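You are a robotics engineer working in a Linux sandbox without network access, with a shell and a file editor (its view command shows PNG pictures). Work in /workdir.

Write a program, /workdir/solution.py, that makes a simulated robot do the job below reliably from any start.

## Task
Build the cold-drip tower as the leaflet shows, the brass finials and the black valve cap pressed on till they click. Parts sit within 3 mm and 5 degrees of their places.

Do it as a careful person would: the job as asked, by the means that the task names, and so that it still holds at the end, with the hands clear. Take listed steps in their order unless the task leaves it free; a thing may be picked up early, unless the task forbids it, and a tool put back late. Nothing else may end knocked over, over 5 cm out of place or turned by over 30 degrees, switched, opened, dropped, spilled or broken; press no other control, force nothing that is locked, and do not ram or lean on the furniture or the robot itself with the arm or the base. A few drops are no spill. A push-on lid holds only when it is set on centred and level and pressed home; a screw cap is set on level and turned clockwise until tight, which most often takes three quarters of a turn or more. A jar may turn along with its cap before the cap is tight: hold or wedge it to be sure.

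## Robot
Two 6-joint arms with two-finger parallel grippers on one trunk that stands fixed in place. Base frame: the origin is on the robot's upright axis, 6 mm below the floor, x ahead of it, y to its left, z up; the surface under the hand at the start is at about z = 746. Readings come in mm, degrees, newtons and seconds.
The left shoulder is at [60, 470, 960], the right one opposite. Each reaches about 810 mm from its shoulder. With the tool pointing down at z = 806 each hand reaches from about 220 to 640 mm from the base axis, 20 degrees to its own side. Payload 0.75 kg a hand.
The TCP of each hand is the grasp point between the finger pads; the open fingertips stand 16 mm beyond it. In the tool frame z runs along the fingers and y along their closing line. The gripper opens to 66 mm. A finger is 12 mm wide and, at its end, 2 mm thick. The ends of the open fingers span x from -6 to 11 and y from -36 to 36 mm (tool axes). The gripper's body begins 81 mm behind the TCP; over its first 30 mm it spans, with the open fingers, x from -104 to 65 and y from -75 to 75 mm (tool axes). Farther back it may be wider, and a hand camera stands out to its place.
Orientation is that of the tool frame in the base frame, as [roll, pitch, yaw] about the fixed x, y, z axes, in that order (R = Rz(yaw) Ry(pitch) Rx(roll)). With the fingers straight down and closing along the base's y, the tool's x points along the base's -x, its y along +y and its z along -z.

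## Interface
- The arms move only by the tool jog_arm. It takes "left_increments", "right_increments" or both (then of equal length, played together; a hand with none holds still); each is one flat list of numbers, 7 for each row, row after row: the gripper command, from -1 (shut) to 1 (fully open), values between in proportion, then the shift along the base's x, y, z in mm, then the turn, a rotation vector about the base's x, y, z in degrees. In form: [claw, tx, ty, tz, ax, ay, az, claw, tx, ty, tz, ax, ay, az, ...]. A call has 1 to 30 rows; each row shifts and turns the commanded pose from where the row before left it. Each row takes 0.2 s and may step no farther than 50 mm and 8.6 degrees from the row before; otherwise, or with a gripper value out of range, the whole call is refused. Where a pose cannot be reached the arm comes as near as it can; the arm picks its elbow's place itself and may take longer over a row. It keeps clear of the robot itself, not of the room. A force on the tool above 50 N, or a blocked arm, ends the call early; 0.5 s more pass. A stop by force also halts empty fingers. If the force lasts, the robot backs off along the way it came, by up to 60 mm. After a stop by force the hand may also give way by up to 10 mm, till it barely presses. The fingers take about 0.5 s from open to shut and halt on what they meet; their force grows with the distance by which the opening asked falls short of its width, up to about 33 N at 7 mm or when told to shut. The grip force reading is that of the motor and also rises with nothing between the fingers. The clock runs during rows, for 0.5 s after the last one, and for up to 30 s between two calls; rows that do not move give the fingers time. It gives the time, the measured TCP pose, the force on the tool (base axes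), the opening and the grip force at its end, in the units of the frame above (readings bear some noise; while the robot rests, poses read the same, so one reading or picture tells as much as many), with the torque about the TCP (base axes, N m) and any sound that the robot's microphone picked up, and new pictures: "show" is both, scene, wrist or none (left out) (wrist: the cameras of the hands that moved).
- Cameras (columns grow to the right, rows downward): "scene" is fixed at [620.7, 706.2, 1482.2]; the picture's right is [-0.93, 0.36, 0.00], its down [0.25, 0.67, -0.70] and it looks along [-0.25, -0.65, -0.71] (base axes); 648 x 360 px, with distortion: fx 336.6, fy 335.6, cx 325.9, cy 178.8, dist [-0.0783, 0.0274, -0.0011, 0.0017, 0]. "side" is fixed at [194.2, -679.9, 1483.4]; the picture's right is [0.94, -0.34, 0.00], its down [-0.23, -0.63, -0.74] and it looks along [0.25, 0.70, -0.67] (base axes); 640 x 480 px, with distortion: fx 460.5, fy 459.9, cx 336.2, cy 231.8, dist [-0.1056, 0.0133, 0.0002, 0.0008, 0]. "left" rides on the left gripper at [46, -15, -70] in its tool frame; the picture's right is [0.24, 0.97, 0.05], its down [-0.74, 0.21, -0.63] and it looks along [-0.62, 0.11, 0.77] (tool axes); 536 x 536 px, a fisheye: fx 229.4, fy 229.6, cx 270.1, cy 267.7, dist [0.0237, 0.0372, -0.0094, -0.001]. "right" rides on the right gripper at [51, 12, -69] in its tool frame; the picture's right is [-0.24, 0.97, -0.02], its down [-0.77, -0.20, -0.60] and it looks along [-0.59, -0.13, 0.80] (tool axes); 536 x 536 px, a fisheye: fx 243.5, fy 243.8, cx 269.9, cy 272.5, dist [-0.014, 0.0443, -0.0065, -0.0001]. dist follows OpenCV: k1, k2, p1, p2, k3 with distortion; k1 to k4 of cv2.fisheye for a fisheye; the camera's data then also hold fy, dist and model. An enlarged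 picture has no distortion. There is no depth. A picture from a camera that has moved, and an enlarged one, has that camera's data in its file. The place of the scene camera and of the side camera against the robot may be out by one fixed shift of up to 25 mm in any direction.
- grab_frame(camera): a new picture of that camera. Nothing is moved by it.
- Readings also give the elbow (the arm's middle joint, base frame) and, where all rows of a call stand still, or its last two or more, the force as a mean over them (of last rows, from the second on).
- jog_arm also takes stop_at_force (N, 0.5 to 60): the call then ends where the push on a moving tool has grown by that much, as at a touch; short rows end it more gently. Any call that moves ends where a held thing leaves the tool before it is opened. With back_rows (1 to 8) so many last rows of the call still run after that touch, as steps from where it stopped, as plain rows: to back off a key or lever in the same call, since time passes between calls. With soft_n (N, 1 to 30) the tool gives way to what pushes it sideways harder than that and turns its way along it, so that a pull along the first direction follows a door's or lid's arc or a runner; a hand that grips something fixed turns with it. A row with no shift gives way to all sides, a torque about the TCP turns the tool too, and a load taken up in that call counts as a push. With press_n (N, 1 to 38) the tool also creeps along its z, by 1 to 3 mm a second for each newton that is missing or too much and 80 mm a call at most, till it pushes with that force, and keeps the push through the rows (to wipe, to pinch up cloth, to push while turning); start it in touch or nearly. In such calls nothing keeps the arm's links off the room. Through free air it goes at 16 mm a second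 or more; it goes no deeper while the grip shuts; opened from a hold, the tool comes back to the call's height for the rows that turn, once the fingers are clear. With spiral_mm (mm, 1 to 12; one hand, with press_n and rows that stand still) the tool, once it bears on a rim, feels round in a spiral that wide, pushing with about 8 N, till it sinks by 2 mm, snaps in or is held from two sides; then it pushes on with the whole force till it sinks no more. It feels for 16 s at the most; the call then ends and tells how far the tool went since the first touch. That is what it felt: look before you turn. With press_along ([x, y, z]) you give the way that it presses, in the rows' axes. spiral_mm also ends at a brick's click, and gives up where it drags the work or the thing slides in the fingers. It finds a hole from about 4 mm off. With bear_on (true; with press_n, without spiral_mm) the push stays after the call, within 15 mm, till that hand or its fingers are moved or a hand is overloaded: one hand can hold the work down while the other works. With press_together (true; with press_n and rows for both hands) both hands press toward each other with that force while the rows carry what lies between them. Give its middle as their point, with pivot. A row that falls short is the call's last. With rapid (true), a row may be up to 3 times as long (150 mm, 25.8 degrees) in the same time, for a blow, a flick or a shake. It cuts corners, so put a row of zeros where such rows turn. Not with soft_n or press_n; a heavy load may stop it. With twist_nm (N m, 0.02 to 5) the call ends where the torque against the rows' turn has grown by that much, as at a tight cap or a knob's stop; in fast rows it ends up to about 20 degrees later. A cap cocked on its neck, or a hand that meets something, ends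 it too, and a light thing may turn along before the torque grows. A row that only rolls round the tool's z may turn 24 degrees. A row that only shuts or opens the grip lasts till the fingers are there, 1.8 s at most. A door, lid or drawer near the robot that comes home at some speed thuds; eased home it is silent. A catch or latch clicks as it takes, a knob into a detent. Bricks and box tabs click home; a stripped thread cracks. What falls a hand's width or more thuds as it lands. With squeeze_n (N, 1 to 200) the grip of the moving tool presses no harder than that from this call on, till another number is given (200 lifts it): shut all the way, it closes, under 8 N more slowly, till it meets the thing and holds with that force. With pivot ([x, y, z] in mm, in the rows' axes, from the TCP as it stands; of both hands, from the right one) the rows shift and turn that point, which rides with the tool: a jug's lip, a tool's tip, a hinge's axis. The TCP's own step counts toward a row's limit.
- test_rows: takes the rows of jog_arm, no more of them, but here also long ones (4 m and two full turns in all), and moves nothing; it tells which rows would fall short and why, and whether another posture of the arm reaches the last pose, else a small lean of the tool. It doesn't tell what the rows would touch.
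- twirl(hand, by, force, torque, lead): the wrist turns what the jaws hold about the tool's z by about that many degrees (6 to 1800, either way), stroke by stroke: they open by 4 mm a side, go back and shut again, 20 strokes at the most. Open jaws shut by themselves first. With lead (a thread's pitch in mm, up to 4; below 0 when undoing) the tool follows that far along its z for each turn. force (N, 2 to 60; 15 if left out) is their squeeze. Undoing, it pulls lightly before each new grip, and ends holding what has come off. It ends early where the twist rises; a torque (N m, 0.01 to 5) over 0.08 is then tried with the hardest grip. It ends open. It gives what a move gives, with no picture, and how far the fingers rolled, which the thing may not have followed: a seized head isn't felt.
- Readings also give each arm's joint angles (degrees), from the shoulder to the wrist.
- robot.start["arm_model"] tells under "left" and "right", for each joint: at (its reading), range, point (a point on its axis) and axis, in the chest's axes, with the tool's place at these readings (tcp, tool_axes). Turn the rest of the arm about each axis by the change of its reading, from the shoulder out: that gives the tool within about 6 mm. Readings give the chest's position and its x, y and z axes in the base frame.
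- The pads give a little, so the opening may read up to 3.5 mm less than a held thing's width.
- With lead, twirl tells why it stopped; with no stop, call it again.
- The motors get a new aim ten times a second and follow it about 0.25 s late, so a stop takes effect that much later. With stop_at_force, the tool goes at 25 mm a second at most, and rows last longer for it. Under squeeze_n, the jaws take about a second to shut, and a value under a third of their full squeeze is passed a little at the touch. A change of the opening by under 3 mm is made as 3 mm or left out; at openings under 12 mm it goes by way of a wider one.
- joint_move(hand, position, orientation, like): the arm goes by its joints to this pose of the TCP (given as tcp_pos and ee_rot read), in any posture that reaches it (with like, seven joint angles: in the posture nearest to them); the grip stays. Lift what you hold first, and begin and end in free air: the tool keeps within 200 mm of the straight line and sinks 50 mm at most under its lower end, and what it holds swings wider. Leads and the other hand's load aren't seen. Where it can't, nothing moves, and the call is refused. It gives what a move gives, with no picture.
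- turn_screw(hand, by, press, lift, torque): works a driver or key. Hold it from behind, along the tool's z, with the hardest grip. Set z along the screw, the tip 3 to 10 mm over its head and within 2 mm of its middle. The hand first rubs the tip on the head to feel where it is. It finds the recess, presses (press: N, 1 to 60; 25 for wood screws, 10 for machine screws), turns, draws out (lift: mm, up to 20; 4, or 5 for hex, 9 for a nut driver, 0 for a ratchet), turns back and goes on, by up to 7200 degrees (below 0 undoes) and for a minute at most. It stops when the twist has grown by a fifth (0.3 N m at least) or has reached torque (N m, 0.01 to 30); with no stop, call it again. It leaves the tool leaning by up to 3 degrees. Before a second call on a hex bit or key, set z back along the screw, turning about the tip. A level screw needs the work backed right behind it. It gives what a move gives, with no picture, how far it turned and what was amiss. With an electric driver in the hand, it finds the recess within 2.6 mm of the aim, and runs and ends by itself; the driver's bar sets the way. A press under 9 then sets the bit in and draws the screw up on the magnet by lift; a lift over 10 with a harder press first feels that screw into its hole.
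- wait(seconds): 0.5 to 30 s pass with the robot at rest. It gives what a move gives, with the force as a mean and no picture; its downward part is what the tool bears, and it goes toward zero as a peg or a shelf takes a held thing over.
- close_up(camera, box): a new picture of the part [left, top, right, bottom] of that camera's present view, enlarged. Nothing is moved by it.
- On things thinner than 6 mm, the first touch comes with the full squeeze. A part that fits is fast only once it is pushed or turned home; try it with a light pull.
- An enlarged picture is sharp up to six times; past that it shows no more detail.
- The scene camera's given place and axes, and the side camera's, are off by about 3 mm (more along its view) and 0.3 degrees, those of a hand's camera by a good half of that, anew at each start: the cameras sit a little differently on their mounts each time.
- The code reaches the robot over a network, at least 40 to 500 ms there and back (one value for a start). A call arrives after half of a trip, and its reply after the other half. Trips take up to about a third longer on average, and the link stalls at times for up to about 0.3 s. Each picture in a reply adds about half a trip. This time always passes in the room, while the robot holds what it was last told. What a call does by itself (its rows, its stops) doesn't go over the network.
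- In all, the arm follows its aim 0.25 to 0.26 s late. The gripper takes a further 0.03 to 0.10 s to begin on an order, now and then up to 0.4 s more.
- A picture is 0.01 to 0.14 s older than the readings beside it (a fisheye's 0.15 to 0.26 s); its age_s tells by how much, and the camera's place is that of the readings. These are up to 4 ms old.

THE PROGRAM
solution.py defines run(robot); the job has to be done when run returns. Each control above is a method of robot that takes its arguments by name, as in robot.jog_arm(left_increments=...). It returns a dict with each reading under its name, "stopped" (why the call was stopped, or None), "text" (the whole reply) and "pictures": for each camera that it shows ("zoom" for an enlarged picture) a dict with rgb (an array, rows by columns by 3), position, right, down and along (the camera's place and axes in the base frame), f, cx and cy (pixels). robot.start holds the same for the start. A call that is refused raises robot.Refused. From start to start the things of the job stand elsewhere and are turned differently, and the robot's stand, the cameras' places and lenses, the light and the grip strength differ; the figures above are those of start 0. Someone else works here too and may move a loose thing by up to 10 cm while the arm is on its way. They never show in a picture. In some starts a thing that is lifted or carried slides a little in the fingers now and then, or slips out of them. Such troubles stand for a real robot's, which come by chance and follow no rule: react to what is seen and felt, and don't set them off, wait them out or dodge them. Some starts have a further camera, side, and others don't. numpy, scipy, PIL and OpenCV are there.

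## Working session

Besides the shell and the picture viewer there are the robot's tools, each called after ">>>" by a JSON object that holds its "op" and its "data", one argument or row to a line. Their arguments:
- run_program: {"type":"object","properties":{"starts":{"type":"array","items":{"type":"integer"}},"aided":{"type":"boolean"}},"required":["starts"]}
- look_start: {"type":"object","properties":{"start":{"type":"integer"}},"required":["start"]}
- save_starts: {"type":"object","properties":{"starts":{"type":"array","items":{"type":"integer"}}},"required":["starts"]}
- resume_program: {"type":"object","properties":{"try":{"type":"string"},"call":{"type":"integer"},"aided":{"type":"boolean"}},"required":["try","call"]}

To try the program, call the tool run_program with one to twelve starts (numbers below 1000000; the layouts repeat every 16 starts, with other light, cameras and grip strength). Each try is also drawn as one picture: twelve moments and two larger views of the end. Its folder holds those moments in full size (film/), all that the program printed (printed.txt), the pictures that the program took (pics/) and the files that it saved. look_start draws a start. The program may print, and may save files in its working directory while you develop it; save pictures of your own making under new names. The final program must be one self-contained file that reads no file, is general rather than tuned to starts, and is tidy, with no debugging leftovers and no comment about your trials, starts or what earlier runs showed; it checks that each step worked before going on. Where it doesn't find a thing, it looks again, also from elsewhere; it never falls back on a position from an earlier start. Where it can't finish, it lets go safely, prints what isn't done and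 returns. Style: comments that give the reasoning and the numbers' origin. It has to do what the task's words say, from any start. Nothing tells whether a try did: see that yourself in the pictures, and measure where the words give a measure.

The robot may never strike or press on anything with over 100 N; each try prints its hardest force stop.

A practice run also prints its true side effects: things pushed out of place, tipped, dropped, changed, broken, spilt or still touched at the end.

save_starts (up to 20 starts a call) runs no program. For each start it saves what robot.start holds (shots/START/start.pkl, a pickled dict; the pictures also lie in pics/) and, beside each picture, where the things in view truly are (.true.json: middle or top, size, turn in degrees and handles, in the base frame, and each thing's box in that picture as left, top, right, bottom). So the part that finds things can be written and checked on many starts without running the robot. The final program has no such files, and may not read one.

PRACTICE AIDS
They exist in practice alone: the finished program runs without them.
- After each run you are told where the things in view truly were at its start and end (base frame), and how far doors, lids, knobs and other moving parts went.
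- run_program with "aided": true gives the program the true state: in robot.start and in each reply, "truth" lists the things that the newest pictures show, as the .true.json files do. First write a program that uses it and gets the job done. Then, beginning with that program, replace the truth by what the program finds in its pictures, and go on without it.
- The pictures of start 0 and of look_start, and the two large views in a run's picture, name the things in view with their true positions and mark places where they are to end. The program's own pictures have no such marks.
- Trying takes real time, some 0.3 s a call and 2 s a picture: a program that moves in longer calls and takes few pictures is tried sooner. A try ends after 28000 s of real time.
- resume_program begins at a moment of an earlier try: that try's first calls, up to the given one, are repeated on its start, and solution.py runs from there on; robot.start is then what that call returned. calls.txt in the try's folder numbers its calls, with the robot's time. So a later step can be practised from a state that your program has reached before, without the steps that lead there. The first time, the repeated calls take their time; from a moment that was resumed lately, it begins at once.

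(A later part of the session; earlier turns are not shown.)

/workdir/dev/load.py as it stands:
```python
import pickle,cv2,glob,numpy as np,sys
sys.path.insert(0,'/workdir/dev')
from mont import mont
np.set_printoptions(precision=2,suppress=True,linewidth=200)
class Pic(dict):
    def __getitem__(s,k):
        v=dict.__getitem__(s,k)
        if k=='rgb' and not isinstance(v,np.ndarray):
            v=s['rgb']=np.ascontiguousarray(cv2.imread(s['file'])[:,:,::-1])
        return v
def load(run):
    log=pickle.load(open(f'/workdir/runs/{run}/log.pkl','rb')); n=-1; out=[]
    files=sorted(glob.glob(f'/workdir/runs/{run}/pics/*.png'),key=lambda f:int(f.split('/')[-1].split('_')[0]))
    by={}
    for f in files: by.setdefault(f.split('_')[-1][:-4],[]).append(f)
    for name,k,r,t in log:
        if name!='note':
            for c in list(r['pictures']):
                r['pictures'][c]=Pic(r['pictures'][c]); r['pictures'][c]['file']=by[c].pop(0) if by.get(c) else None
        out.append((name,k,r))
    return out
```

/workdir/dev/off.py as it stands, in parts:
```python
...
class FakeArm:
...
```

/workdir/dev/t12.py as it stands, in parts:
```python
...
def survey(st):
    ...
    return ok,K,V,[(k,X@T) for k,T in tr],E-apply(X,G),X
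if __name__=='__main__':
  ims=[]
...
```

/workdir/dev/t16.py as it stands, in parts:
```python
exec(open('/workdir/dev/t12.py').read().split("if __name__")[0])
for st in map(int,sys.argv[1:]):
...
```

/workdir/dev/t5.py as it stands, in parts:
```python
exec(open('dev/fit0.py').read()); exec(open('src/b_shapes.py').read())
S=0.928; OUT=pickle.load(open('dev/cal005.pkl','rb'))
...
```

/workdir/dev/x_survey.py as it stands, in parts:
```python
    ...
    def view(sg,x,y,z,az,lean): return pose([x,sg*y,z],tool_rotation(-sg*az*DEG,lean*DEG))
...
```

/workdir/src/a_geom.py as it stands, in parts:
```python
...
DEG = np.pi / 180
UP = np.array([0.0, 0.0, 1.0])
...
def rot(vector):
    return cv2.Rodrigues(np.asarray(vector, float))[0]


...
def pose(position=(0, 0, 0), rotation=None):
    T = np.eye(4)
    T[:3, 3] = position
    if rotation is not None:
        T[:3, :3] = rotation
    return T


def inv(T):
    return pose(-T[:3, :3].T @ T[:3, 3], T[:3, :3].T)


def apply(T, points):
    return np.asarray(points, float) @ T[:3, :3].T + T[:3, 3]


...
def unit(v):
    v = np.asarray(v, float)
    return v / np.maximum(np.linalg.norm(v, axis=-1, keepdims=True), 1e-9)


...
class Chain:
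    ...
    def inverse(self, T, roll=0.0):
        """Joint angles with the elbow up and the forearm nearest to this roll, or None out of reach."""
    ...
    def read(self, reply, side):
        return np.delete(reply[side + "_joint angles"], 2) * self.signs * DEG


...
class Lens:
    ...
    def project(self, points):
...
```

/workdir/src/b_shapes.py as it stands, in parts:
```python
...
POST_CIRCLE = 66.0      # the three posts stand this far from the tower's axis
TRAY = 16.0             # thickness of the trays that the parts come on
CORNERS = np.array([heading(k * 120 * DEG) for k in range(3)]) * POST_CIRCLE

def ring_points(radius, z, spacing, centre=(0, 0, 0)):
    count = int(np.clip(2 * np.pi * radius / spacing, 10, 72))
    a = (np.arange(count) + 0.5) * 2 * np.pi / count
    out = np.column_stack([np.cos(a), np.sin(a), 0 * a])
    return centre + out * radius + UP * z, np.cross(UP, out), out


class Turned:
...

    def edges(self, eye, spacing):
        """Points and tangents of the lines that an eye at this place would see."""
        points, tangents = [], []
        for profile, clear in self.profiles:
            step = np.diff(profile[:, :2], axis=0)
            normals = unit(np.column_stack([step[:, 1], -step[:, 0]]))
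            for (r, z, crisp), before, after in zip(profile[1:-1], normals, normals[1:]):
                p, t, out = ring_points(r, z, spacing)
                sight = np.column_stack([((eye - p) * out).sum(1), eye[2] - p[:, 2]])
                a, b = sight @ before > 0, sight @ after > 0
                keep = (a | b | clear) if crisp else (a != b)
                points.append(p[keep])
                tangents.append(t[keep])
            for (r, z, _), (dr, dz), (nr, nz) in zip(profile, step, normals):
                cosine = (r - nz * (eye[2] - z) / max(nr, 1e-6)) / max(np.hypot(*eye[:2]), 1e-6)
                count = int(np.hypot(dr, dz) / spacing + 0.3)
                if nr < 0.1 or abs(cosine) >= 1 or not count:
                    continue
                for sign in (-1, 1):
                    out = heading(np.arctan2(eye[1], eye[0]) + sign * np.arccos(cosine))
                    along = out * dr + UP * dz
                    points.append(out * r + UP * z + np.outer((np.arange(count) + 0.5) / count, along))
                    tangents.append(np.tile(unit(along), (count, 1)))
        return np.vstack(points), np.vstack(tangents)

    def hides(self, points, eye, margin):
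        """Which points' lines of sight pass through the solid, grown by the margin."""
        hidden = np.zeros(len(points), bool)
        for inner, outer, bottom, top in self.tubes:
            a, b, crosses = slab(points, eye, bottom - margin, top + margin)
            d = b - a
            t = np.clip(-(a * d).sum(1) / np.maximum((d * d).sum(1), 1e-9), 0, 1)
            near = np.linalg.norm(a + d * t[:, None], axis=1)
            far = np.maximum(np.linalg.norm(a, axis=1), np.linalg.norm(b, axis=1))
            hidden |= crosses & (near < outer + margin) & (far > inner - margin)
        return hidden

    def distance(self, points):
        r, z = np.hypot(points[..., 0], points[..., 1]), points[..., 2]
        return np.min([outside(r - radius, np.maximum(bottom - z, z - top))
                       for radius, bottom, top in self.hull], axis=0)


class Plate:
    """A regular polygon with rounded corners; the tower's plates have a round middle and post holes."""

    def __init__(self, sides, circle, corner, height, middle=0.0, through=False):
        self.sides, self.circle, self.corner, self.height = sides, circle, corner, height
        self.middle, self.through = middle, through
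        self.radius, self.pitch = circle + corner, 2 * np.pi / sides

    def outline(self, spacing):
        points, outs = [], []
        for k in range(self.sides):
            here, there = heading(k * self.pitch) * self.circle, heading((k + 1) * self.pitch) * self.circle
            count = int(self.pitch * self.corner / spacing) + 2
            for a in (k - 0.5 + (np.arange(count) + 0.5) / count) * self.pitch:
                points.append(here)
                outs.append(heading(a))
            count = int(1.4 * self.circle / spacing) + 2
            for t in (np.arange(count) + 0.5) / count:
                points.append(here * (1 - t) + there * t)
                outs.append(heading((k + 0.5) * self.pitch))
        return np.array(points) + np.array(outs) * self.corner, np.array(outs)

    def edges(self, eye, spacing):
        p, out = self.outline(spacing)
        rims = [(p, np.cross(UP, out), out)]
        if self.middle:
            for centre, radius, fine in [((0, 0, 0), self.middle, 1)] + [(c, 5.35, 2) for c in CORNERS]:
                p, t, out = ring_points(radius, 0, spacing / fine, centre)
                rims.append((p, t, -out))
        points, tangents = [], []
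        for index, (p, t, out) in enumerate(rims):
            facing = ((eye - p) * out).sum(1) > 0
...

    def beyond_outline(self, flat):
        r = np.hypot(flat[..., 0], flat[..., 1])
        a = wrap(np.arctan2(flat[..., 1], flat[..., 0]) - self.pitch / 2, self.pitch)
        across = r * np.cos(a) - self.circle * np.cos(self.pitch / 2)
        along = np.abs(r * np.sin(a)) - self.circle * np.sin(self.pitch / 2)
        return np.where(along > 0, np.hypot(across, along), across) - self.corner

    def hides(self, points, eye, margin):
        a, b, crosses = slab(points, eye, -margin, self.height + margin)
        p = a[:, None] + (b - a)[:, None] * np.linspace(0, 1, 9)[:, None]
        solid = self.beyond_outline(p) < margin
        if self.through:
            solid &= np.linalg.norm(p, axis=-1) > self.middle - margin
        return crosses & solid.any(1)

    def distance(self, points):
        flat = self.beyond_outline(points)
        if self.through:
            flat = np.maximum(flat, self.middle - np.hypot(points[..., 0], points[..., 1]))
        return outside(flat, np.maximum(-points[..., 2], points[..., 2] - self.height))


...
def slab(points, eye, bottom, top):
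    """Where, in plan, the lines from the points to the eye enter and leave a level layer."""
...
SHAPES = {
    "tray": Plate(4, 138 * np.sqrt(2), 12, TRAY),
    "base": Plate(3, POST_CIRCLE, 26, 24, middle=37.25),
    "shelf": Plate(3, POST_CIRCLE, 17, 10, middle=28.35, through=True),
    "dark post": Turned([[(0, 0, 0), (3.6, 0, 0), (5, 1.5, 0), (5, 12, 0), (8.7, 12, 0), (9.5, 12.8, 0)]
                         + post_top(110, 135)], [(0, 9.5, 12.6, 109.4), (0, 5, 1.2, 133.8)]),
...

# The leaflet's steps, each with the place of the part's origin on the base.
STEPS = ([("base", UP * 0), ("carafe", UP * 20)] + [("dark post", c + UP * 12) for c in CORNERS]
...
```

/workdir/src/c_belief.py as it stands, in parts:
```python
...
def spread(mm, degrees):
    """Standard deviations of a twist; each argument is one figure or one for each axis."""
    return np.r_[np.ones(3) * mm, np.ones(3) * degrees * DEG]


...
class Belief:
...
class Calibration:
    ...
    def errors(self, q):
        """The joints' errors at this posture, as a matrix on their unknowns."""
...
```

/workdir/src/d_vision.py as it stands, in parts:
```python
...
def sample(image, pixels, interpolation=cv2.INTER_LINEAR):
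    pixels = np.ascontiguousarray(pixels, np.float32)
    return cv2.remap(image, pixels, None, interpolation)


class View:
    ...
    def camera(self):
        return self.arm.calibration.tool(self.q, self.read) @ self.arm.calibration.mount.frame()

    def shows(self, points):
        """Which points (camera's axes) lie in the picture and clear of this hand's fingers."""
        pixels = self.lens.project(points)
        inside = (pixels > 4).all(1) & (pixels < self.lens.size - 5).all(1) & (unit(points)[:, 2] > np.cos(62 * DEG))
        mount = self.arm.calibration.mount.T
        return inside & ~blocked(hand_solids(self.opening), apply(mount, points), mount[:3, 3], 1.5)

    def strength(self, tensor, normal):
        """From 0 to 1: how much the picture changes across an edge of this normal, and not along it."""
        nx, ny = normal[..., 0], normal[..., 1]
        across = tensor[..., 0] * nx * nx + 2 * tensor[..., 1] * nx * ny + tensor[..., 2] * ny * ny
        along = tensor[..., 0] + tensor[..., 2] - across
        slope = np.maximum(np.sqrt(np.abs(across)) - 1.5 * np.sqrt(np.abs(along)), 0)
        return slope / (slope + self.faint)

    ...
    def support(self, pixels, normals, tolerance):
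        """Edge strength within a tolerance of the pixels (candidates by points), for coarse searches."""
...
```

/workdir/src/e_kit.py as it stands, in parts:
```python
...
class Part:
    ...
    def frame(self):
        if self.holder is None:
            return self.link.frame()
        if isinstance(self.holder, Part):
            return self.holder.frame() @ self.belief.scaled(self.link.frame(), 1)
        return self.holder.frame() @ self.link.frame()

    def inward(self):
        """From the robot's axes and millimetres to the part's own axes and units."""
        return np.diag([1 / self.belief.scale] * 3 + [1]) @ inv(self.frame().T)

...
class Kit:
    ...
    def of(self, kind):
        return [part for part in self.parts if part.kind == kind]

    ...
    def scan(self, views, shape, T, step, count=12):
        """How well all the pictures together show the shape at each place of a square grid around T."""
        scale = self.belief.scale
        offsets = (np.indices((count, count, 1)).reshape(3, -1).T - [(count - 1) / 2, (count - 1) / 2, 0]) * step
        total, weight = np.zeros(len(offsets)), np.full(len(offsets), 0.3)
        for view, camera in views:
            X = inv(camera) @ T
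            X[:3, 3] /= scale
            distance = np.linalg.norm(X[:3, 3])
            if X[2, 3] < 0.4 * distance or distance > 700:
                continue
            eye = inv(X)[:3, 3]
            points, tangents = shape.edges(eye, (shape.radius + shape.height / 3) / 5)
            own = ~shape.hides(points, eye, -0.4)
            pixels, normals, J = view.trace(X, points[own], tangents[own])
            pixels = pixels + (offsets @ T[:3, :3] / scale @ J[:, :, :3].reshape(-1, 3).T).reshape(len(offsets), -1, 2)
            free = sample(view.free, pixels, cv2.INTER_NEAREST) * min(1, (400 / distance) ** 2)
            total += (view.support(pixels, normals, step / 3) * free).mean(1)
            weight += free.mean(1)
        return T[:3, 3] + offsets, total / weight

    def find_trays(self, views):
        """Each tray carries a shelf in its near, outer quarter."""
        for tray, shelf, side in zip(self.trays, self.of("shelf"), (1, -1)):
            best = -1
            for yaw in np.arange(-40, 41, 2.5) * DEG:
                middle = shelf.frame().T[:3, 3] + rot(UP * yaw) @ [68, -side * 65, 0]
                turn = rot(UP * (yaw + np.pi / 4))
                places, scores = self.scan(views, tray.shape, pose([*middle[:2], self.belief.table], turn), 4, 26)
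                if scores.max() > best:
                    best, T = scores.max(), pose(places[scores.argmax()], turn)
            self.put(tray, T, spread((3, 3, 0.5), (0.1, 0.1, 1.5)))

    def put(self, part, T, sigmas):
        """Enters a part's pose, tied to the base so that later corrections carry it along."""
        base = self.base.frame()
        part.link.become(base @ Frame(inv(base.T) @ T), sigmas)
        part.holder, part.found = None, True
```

```bash
cd /workdir && python3 - <<'EOF'
s=open('src/b_shapes.py').read()
a=s.index('class Plate:'); b=s.index('    def edges(self, eye, spacing):\n        p, out = self.outline')
s=s[:a]+'''class Plate:
    """A polygon grown by a rounded border; the tower's plates have a round middle and post holes."""

    def __init__(self, corners, border, height, middle=0.0, through=False):
        self.corners, self.border, self.height = np.array(corners, float), border, height
        self.middle, self.through = middle, through
        self.radius = np.linalg.norm(corners[0]) + border
        self.sides = np.roll(self.corners, -1, 0) - self.corners
        self.normals = np.cross(unit(self.sides), UP)

    def outline(self, spacing):
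        points, outs = [], []
        for corner, side, normal in zip(self.corners, self.sides, self.normals):
            count = int(2 * self.border / spacing) + 2
            for a in (np.arange(count) + 0.5) / count * 2 * np.pi / len(self.sides):
                points.append(corner)
                outs.append(rot(-UP * a) @ normal)
            count = int(0.8 * np.linalg.norm(side) / spacing) + 2
            for t in (np.arange(count) + 0.5) / count:
                points.append(corner + side * t)
                outs.append(normal)
        return np.array(points) + np.array(outs) * self.border, np.array(outs)

'''+s[b:]
a=s.index('    def beyond_outline'); b=s.index('    def hides(self, points, eye, margin):\n        a, b, crosses = slab(points, eye, -margin')
s=s[:a]+'''    def beyond_outline(self, points):
        d = points[..., None, :2] - (self.corners + self.sides / 2)[:, :2]
        across = (d * self.normals[:, :2]).sum(-1)
        along = np.abs((d * unit(self.sides)[:, :2]).sum(-1)) - np.linalg.norm(self.sides, axis=1) / 2
        return np.hypot(across, np.maximum(along, 0)).min(-1) * np.sign(across.max(-1)) - self.border

'''+s[b:]
s=s.replace('''    "tray": Plate(4, 138 * np.sqrt(2), 12, TRAY),
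    "base": Plate(3, POST_CIRCLE, 26, 24, middle=37.25),
    "shelf": Plate(3, POST_CIRCLE, 17, 10, middle=28.35, through=True),''','''    "tray": Plate([(138, 133, 0), (-138, 133, 0), (-138, -133, 0), (138, -133, 0)], 12, TRAY),
    "base": Plate(CORNERS, 26, 24, middle=37.25),
    "shelf": Plate(CORNERS, 17, 10, middle=28.35, through=True),''')
s=s.replace('''# The leaflet's steps''','''# How the round parts look from above: where on them (radius, heights) the colour is read; that colour
# against the trays' wood, as logarithms of brightness, redness and yellowness; how strong their edges are.
LOOKS = {
    "dark post": (0, (40, 60, 80, 100), (-0.9, 0.27, 0.26), 0.48),
    "pale post": (0, (25, 45, 65, 85), (0.1, -0.05, 0.0), 0.40),
    "stem": (0, (40, 60, 80, 100), (-0.7, 0.28, 1.1), 0.45),
    "finial": (4, (10, 16), (-0.4, 0.15, 1.1), 0.42),
    "cap": (4, (8, 14), (-1.0, -0.2, -0.4), 0.55),
    "sieve": (15, (2,), (0.3, -0.21, -0.44), 0.42),
    "dish": (15, (10,), (0.5, -0.19, -0.37), 0.52),
    "lid": (18, (17,), (-0.33, 0.1, 0.0), 0.57),
    "carafe": (15, (35,), (0.19, -0.13, -0.24), 0.30),
    "cylinder": (12, (45,), (0.0, -0.11, -0.2), 0.44),
    "tank": (18, (50,), (0.12, -0.12, -0.19), 0.34),
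}

# The leaflet's steps''')
open('src/b_shapes.py','w').write(s)

s=open('src/e_kit.py').read()
s=s.replace("turn = rot(UP * (yaw + np.pi / 4))","turn = rot(UP * yaw)").replace("[68, -side * 65, 0]","[78, -side * 48, 0]")
s=s.rstrip('\n')+'''

    def level_at(self, points):
        """How far (mm) the points lie outside the nearest tray, in plan."""
        return np.min([tray.shape.beyond_outline(apply(tray.inward(), points)) for tray in self.trays], 0)

    def candidates(self, views, kind, near=None):
        """Places where a part of this kind seems to stand, as (merit, place); a merit of 1 is typical."""
        belief, shape = self.belief, SHAPES[kind]
        radius, heights, colour, typical = LOOKS[kind]
        tiles = np.array([(x, y, 0) for x in range(200, 850, 60) for y in range(-750, 751, 60)])
        tiles = tiles[self.level_at(tiles) < 130 if near is None else np.hypot(*(tiles - near).T[:2]) < 170]
        places, scores = [], []
        for level in {0, TRAY, RACKED.get(kind, TRAY)}:
            side = 1 if level else -1
            for tile in tiles[side * self.level_at(tiles) < 45]:
                p, s = self.scan(views, shape, pose(tile + UP * (belief.table + level * belief.scale)), 3, 20)
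                places.append(p)
                scores.append(s * (side * self.level_at(p) < 3))
        places, scores = np.vstack(places), np.concatenate(scores)
        skin = np.vstack([ring_points(radius, z, 100)[0] for z in heights]) * belief.scale
        wood = np.array([(x, y, TRAY) for x in range(-130, 131, 26) for y in range(-130, 131, 26)]) * belief.scale
        wood = np.vstack([apply(tray.frame().T, wood) for tray in self.trays])
        woods = [view.tint(apply(inv(camera), wood)) for view, camera in views]
        found = []
        for _ in range(60 if shape.height < 25 and shape.radius < 15 else 15):
            place = places[scores.argmax()]
            scores[np.linalg.norm(places - place, axis=1) < 20] = 0
            p, s = self.scan(views, shape, pose(place), 1, 7)
            tints = [view.tint(apply(inv(camera), p[s.argmax()] + skin)) - w for (view, camera), w in zip(views, woods)]
            tints = [tint for tint in tints if np.isfinite(tint).all()]
            if len(tints) > 1:
                miss = (np.median(tints, 0) - colour) / ([0.12, 0.05, 0.09] + 0.15 * np.abs(colour))
                found.append((min(s.max() / typical, 1.15) - 0.02 * miss @ miss, p[s.argmax()]))
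        return found

    def find(self, views, parts, near=None):
        """Finds round parts; each place goes to the kind that explains it best. Returns those still missing."""
        views = [(view, view.camera().T) for view in views]
        for part in parts:
            part.found = False
        offers = [(*offer, kind) for kind in sorted({part.kind for part in parts})
                  for offer in self.candidates(views, kind, near)]
        self.offers = offers #DEV
        for merit, place, kind in sorted(offers, key=lambda offer: -offer[0]):
            wanted = [part for part in parts if part.kind == kind and not part.found]
            axis = place + np.outer(np.linspace(0, SHAPES[kind].height, 4), UP)
            room = min(other.shape.distance(apply(other.inward(), axis)).min() for other in self.parts if other.found)
            if wanted and merit > 0.55 and room > 0.6 * SHAPES[kind].radius:
                self.put(wanted[0], pose(place), spread(1.5, (1, 1, 0)))
                wanted[0].merit = merit #DEV
        return [part for part in parts if not part.found]


'''
s=s.replace("view.support(pixels, normals, step / 3)","view.support(pixels, normals, 1)")
open('src/e_kit.py','w').write(s)
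s=open('src/b_shapes.py').read()
s=s.replace("CORNERS = np.array(","RACKED = {\"dark post\": 4.0, \"stem\": 5.0}        # these come standing in holes of a tray, this far above the table\nCORNERS = np.array(")
open('src/b_shapes.py','w').write(s)
s=open('src/d_vision.py').read()
s=s.replace('''    def strength(self, tensor, normal):''','''    def tint(self, points):
        """Median brightness, redness and yellowness (logarithms) at the points; NaN if they don't show."""
        points = points[self.shows(points) & (np.linalg.norm(points, axis=1) < 620)]
        if len(points) < 3:
            return np.full(3, np.nan)
        r, g, b = np.log(np.median(sample(self.colour, self.lens.project(points)[None])[0], 0) + 8)
        return np.array([(r + g + b) / 3, r - g, (r + g) / 2 - b])

    def strength(self, tensor, normal):''')
open('src/d_vision.py','w').write(s)
EOF
cat > dev/t17.py <<'EOF'
exec(open('/workdir/dev/t12.py').read().split("if __name__")[0])
for st in map(int,sys.argv[1:]):
    ok,K,V,tr,res,X=survey(st); B=K.belief; t0=time.time(); K.find_trays([(v,v.camera().T) for v in V]); R=[p for p in K.parts if p.kind in LOOKS]; miss=K.find(V,R); o=[]
    for kind in LOOKS:
        s=kind[:4]
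        for p in K.of(kind):
            if not p.found: s+=' MISS'; continue
            d=min([np.linalg.norm(T[:3,3]-p.frame().T[:3,3]) for k,T in tr if k==kind]+([0] if kind in('cap','finial') else [])); s+=' %d%s'%(100*p.merit,'!%d'%d if d>5 else '')
        nx=max([m for m,pl,k in K.offers if k==kind and all(np.linalg.norm((pl-p.frame().T[:3,3])[:2])>p.shape.radius+.6*SHAPES[k].radius for p in K.parts if p.found)]+[0]); o.append(s+'/%d'%(100*nx))
    print(st,'%.0fs'%(time.time()-t0),', '.join(o))
EOF
python3 -W ignore dev/t17.py 0 1 2 3 4 5 6 7 > out/a.txt & python3 -W ignore dev/t17.py 8 9 10 11 12 13 14 15 >out/b.txt; wait; cat out/a.txt out/b.txt
```

```text
0 18s dark 114 112 111/56, pale 105 89 88/48, stem 113/52, fini 60 MISS MISS/52, cap 109/12, siev 113/0, dish 111/0, lid 100/33, cara 78/29, cyli 99/2, tank 81/0
1 20s dark 113 100 96/49, pale 103 98 91/63, stem 100/44, fini 83 70 MISS/50, cap 110/26, siev 111/60, dish 114/55, lid 81!5/0, cara 93/53, cyli 112/33, tank 112/52
2 24s dark 109 108 104/50, pale 112 109 108/80, stem 113/49, fini 88 69 MISS/52, cap 111/29, siev 109/65, dish 102/5, lid 89/39, cara 87!877/84, cyli 97/30, tank 77/54
3 20s dark 111 101 95/59, pale 89 84 80/68, stem 114!10/55, fini 62 61 57/44, cap 111/16, siev 109/58, dish 109/0, lid 100/41, cara 94/65, cyli 105/6, tank 104/61
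4 23s dark 92 85 75/41, pale 104 88 76/61, stem 107/44, fini 87 80 65/37, cap 114/32, siev 96/58, dish 114/0, lid 102/45, cara 91/49, cyli 105/16, tank 95/34
5 21s dark 114 106 105/56, pale 110 94 84/62, stem 108/60, fini 82 75 55/47, cap 105/48, siev 111/61, dish 114/34, lid 112/0, cara 88/67, cyli 105/31, tank 102/56
6 24s dark 98 97 97/61, pale 101 101 99/82, stem 113!11/57, fini 72 59 MISS/47, cap 108/8, siev 106/0, dish 114/0, lid 105/3, cara 94/78, cyli 110/0, tank 105/0
7 20s dark 110 108 108/57, pale 92 90 74/54, stem 106/41, fini 74 61 MISS/40, cap 111/43, siev 112/64, dish 114/52, lid 95/31, cara 82/64, cyli 101/2, tank 82/51
8 18s dark 105 103 103/55, pale 96 86 84/60, stem 101!10/25, fini 68 MISS MISS/44, cap 111/5, siev 114/68, dish 114/0, lid 93/32, cara 90/67, cyli 107/19, tank 102/39
9 21s dark 111 104 92/65, pale 109 96 95/74, stem 103!9/47, fini 81 66 MISS/50, cap 110/24, siev 99/64, dish 99/46, lid 110/0, cara 84/64, cyli 94/10, tank 75/43
10 26s dark 98 97 90/49, pale 112 107 95/79, stem 107!10/41, fini 80 71 57/37, cap 112/0, siev 97/0, dish 109/0, lid 100/14, cara 92/44, cyli 100/17, tank 84/31
11 22s dark 108 100 100/49, pale 109 102 80!39/79, stem 102/47, fini 76 73 57/43, cap 111/15, siev 88/55, dish 102/0, lid 101/48, cara 69/56, cyli 92/36, tank 83/58
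12 21s dark 113 107 94/48, pale 111 88 87/81, stem 113!10/58, fini 79 68 61/45, cap 111/46, siev 95/56, dish 114/55, lid 96/33, cara 83/61, cyli 104/43, tank 94/40
13 17s dark 114 109 106/49, pale 110 106 102/69, stem 113/56, fini 70 68 MISS/49, cap 112/51, siev 114/0, dish 113/51, lid 95/26, cara 94/40, cyli 111/1, tank 99/0
14 22s dark 110 103 94/50, pale 113 112 87/84, stem 113!10/53, fini 72 59 58/54, cap 109/45, siev 114/67, dish 114/0, lid 98/43, cara 98/71, cyli 113/0, tank 107/55
15 18s dark 113 113 107/63, pale 98 90 75/60, stem 108/54, fini 85 77 64/47, cap 111/16, siev 107/59, dish 103/0, lid 106/40, cara 77/51, cyli 97/42, tank 79/0
```

```bash
cd /workdir
cat > dev/t18.py <<'EOF'
exec(open('/workdir/dev/off.py').read())
def moves(run):
    L=load(run)
    for side in('left','right'):
        a=FakeArm(Belief(),L[0][2],side); ch=a.chain; cmd=None; h=np.zeros(6)
        for n,k,r in L:
            if n=='joint_move' and k['hand']==side: cmd=pose(k['position'],Rotation.from_euler('xyz',k['orientation'],degrees=True).as_matrix()); c=ch.inverse(cmd); h[:]=0
            if n=='jog_arm' and cmd is not None and side+'_increments' in k:
                if r['stopped'] or r[side+'_ft_force'][2]>7: break
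                for row in np.reshape(k[side+'_increments'],(-1,7)):
                    cmd=pose(cmd[:3,3]+row[1:4],rot(row[4:]*DEG)@cmd[:3,:3]); c2=ch.inverse(cmd,c[3])
                    if c2 is None: break
                    h=np.clip(h+(c2-c)/(1.2*DEG),-1,1); c=c2
                if c2 is None: break
                q=ch.read(r,side); yield side,(q-c)/DEG,h.copy(),a.calibration.errors(q)[:,6:].sum(1),q
D=[(st,*m) for st in range(16) for m in moves(f'010_start{st}')]+[(0,*m) for m in moves('009_start0')]
S=np.array([d[0]*2+(d[1]=='right') for d in D]); E,H,G,Q=[np.array([d[i] for d in D]) for i in (2,3,4,5)]
for j in range(6):
    m=np.abs(H[:,j])==1; A=np.column_stack([1+0*G[:,j],G[:,j],H[:,j],H[:,j]*np.abs(G[:,j])])[m]; x=np.linalg.lstsq(A,E[m,j],rcond=1e-6)[0]; r=E[m,j]-A@x
    print(j,m.sum(),x,'res %.2f'%r.std(),'g',G[:,j].min().round(1),G[:,j].max().round(1),'per-arm friction dev sd %.2f'%np.nanstd([np.mean((r*H[m,j])[S[m]==s]) for s in range(32)]))
for st in range(0,32,2): print(st//2,E[S==st,1][:6],E[S==st+1,1],E[S==st,2][:6])
print(H[S==0,1],G[S==0,1],H[S==0,2])
EOF
python3 -W ignore dev/t18.py
```

```text
0 208 [ 0.03  0.   -0.12  0.  ] res 0.24 g 0.0 0.0 per-arm friction dev sd 0.08
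1 193 [ 0.28  0.13 -0.3  -0.08] res 0.26 g 1.6 8.2 per-arm friction dev sd 0.11
2 194 [ 0.65 -0.08  0.12 -0.17] res 0.45 g 2.9 3.6 per-arm friction dev sd 0.19
3 176 [-0.06  0.   -0.29  0.  ] res 0.24 g 0.0 0.0 per-arm friction dev sd 0.06
4 170 [ 0.34 -0.28 -0.56  1.28] res 0.22 g -0.1 0.4 per-arm friction dev sd 0.10
5 208 [ 0.06  0.   -0.22  0.  ] res 0.26 g 0.0 0.0 per-arm friction dev sd 0.09
0 [0.04 0.07 0.49 0.88 0.33 0.44] [0.25 0.17 0.39 0.9  0.34 0.45] [ 0.95  1.14  0.65 -0.11  0.59 -0.1 ]
1 [0.15 0.38 0.4  0.99 0.23 0.49] [0.15 0.47 0.39 0.89 0.13 0.45] [ 0.93  0.81  0.52 -0.33  0.78  0.56]
2 [0.13 0.26 0.48 0.96 0.71 0.7 ] [0.33 0.36 0.17 0.67 0.22 0.73] [ 0.85  0.85  0.36 -0.11  0.1  -0.33]
3 [ 0.43 -0.05  1.27  0.66  0.11  0.62] [0.02 0.55 0.76 1.36 0.01 0.82] [ 0.56  1.57 -0.71  0.39  1.01  0.23]
4 [0.13 0.36 0.17 1.16 0.91 0.55] [0.34 0.27 0.69 0.38 0.33 0.64] [ 1.15  0.75  1.57 -0.31  0.2   0.42]
5 [0.14 0.57 0.09 1.08 0.33 0.17] [ 0.44 -0.13  0.79  0.78 -0.07  0.84] [1.15 0.34 1.45 0.19 0.89 1.26]
6 [0.03 0.05 0.36 0.87 0.31 0.34] [0.03 0.25 0.47 0.87 0.41 0.63] [ 1.27  1.29  1.01 -0.1   0.72  1.02]
7 [ 0.33  0.06  0.58  1.17 -0.18  0.49] [0.24 0.16 0.47 1.28 0.12 0.74] [ 0.75  1.26  0.67 -0.21  1.6   1.03]
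8 [-0.06  0.47  0.99  1.09  0.53  1.37] [-0.16 -0.34  1.68  1.28  0.82  0.44] [ 1.15  0.55 -0.74 -0.01  1.2   0.23]
9 [0.23 0.25 0.27 1.17 0.31 1.28] [0.02 0.44 0.56 0.96 0.6  0.62] [ 0.86  0.97  1.18 -0.31  0.81 -0.39]
10 [0.24 0.16 0.67 1.39 0.23 0.26] [0.24 0.56 0.28 0.98 0.22 0.74] [ 0.86  1.28  0.29 -0.2   1.11  1.03]
11 [0.23 0.35 0.37 0.88 0.62 0.07] [ 0.04  0.06 -0.72  0.78  0.03  0.64] [ 0.87  0.88  0.8  -0.2   0.32 -0.01]
12 [ 0.23  0.25 -0.33  1.06  0.11  0.5 ] [0.04 0.07 0.49 1.58 0.43 0.94] [ 0.96  0.86  2.28 -0.21  1.31  0.5 ]
13 [0.33 0.26 0.27 0.78 0.62 0.27] [0.14 0.37 0.18 1.18 0.22 0.44] [ 0.76  1.07  1.08 -0.11  0.21  0.46]
14 [0.54 0.06 0.18 0.79 0.53 0.37] [0.14 0.47 0.48 1.18 0.42 0.64] [0.26 1.17 0.88 0.3  0.41 0.72]
15 [0.15 0.37 0.89 0.99 0.53 0.42] [0.34 0.28 0.2  1.17 0.33 0.64] [ 0.75  0.84 -0.25 -0.52  0.59 -0.21]
[ 1.    1.    1.   -1.    1.   -0.12  1.    1.    1.    1.    1.  ] [4.62 6.57 7.02 2.   5.63 5.27 1.64 7.58 7.63 7.67 7.7 ] [-1.   -1.   -1.    1.   -1.    1.   -1.    1.    1.    1.    0.99]
```

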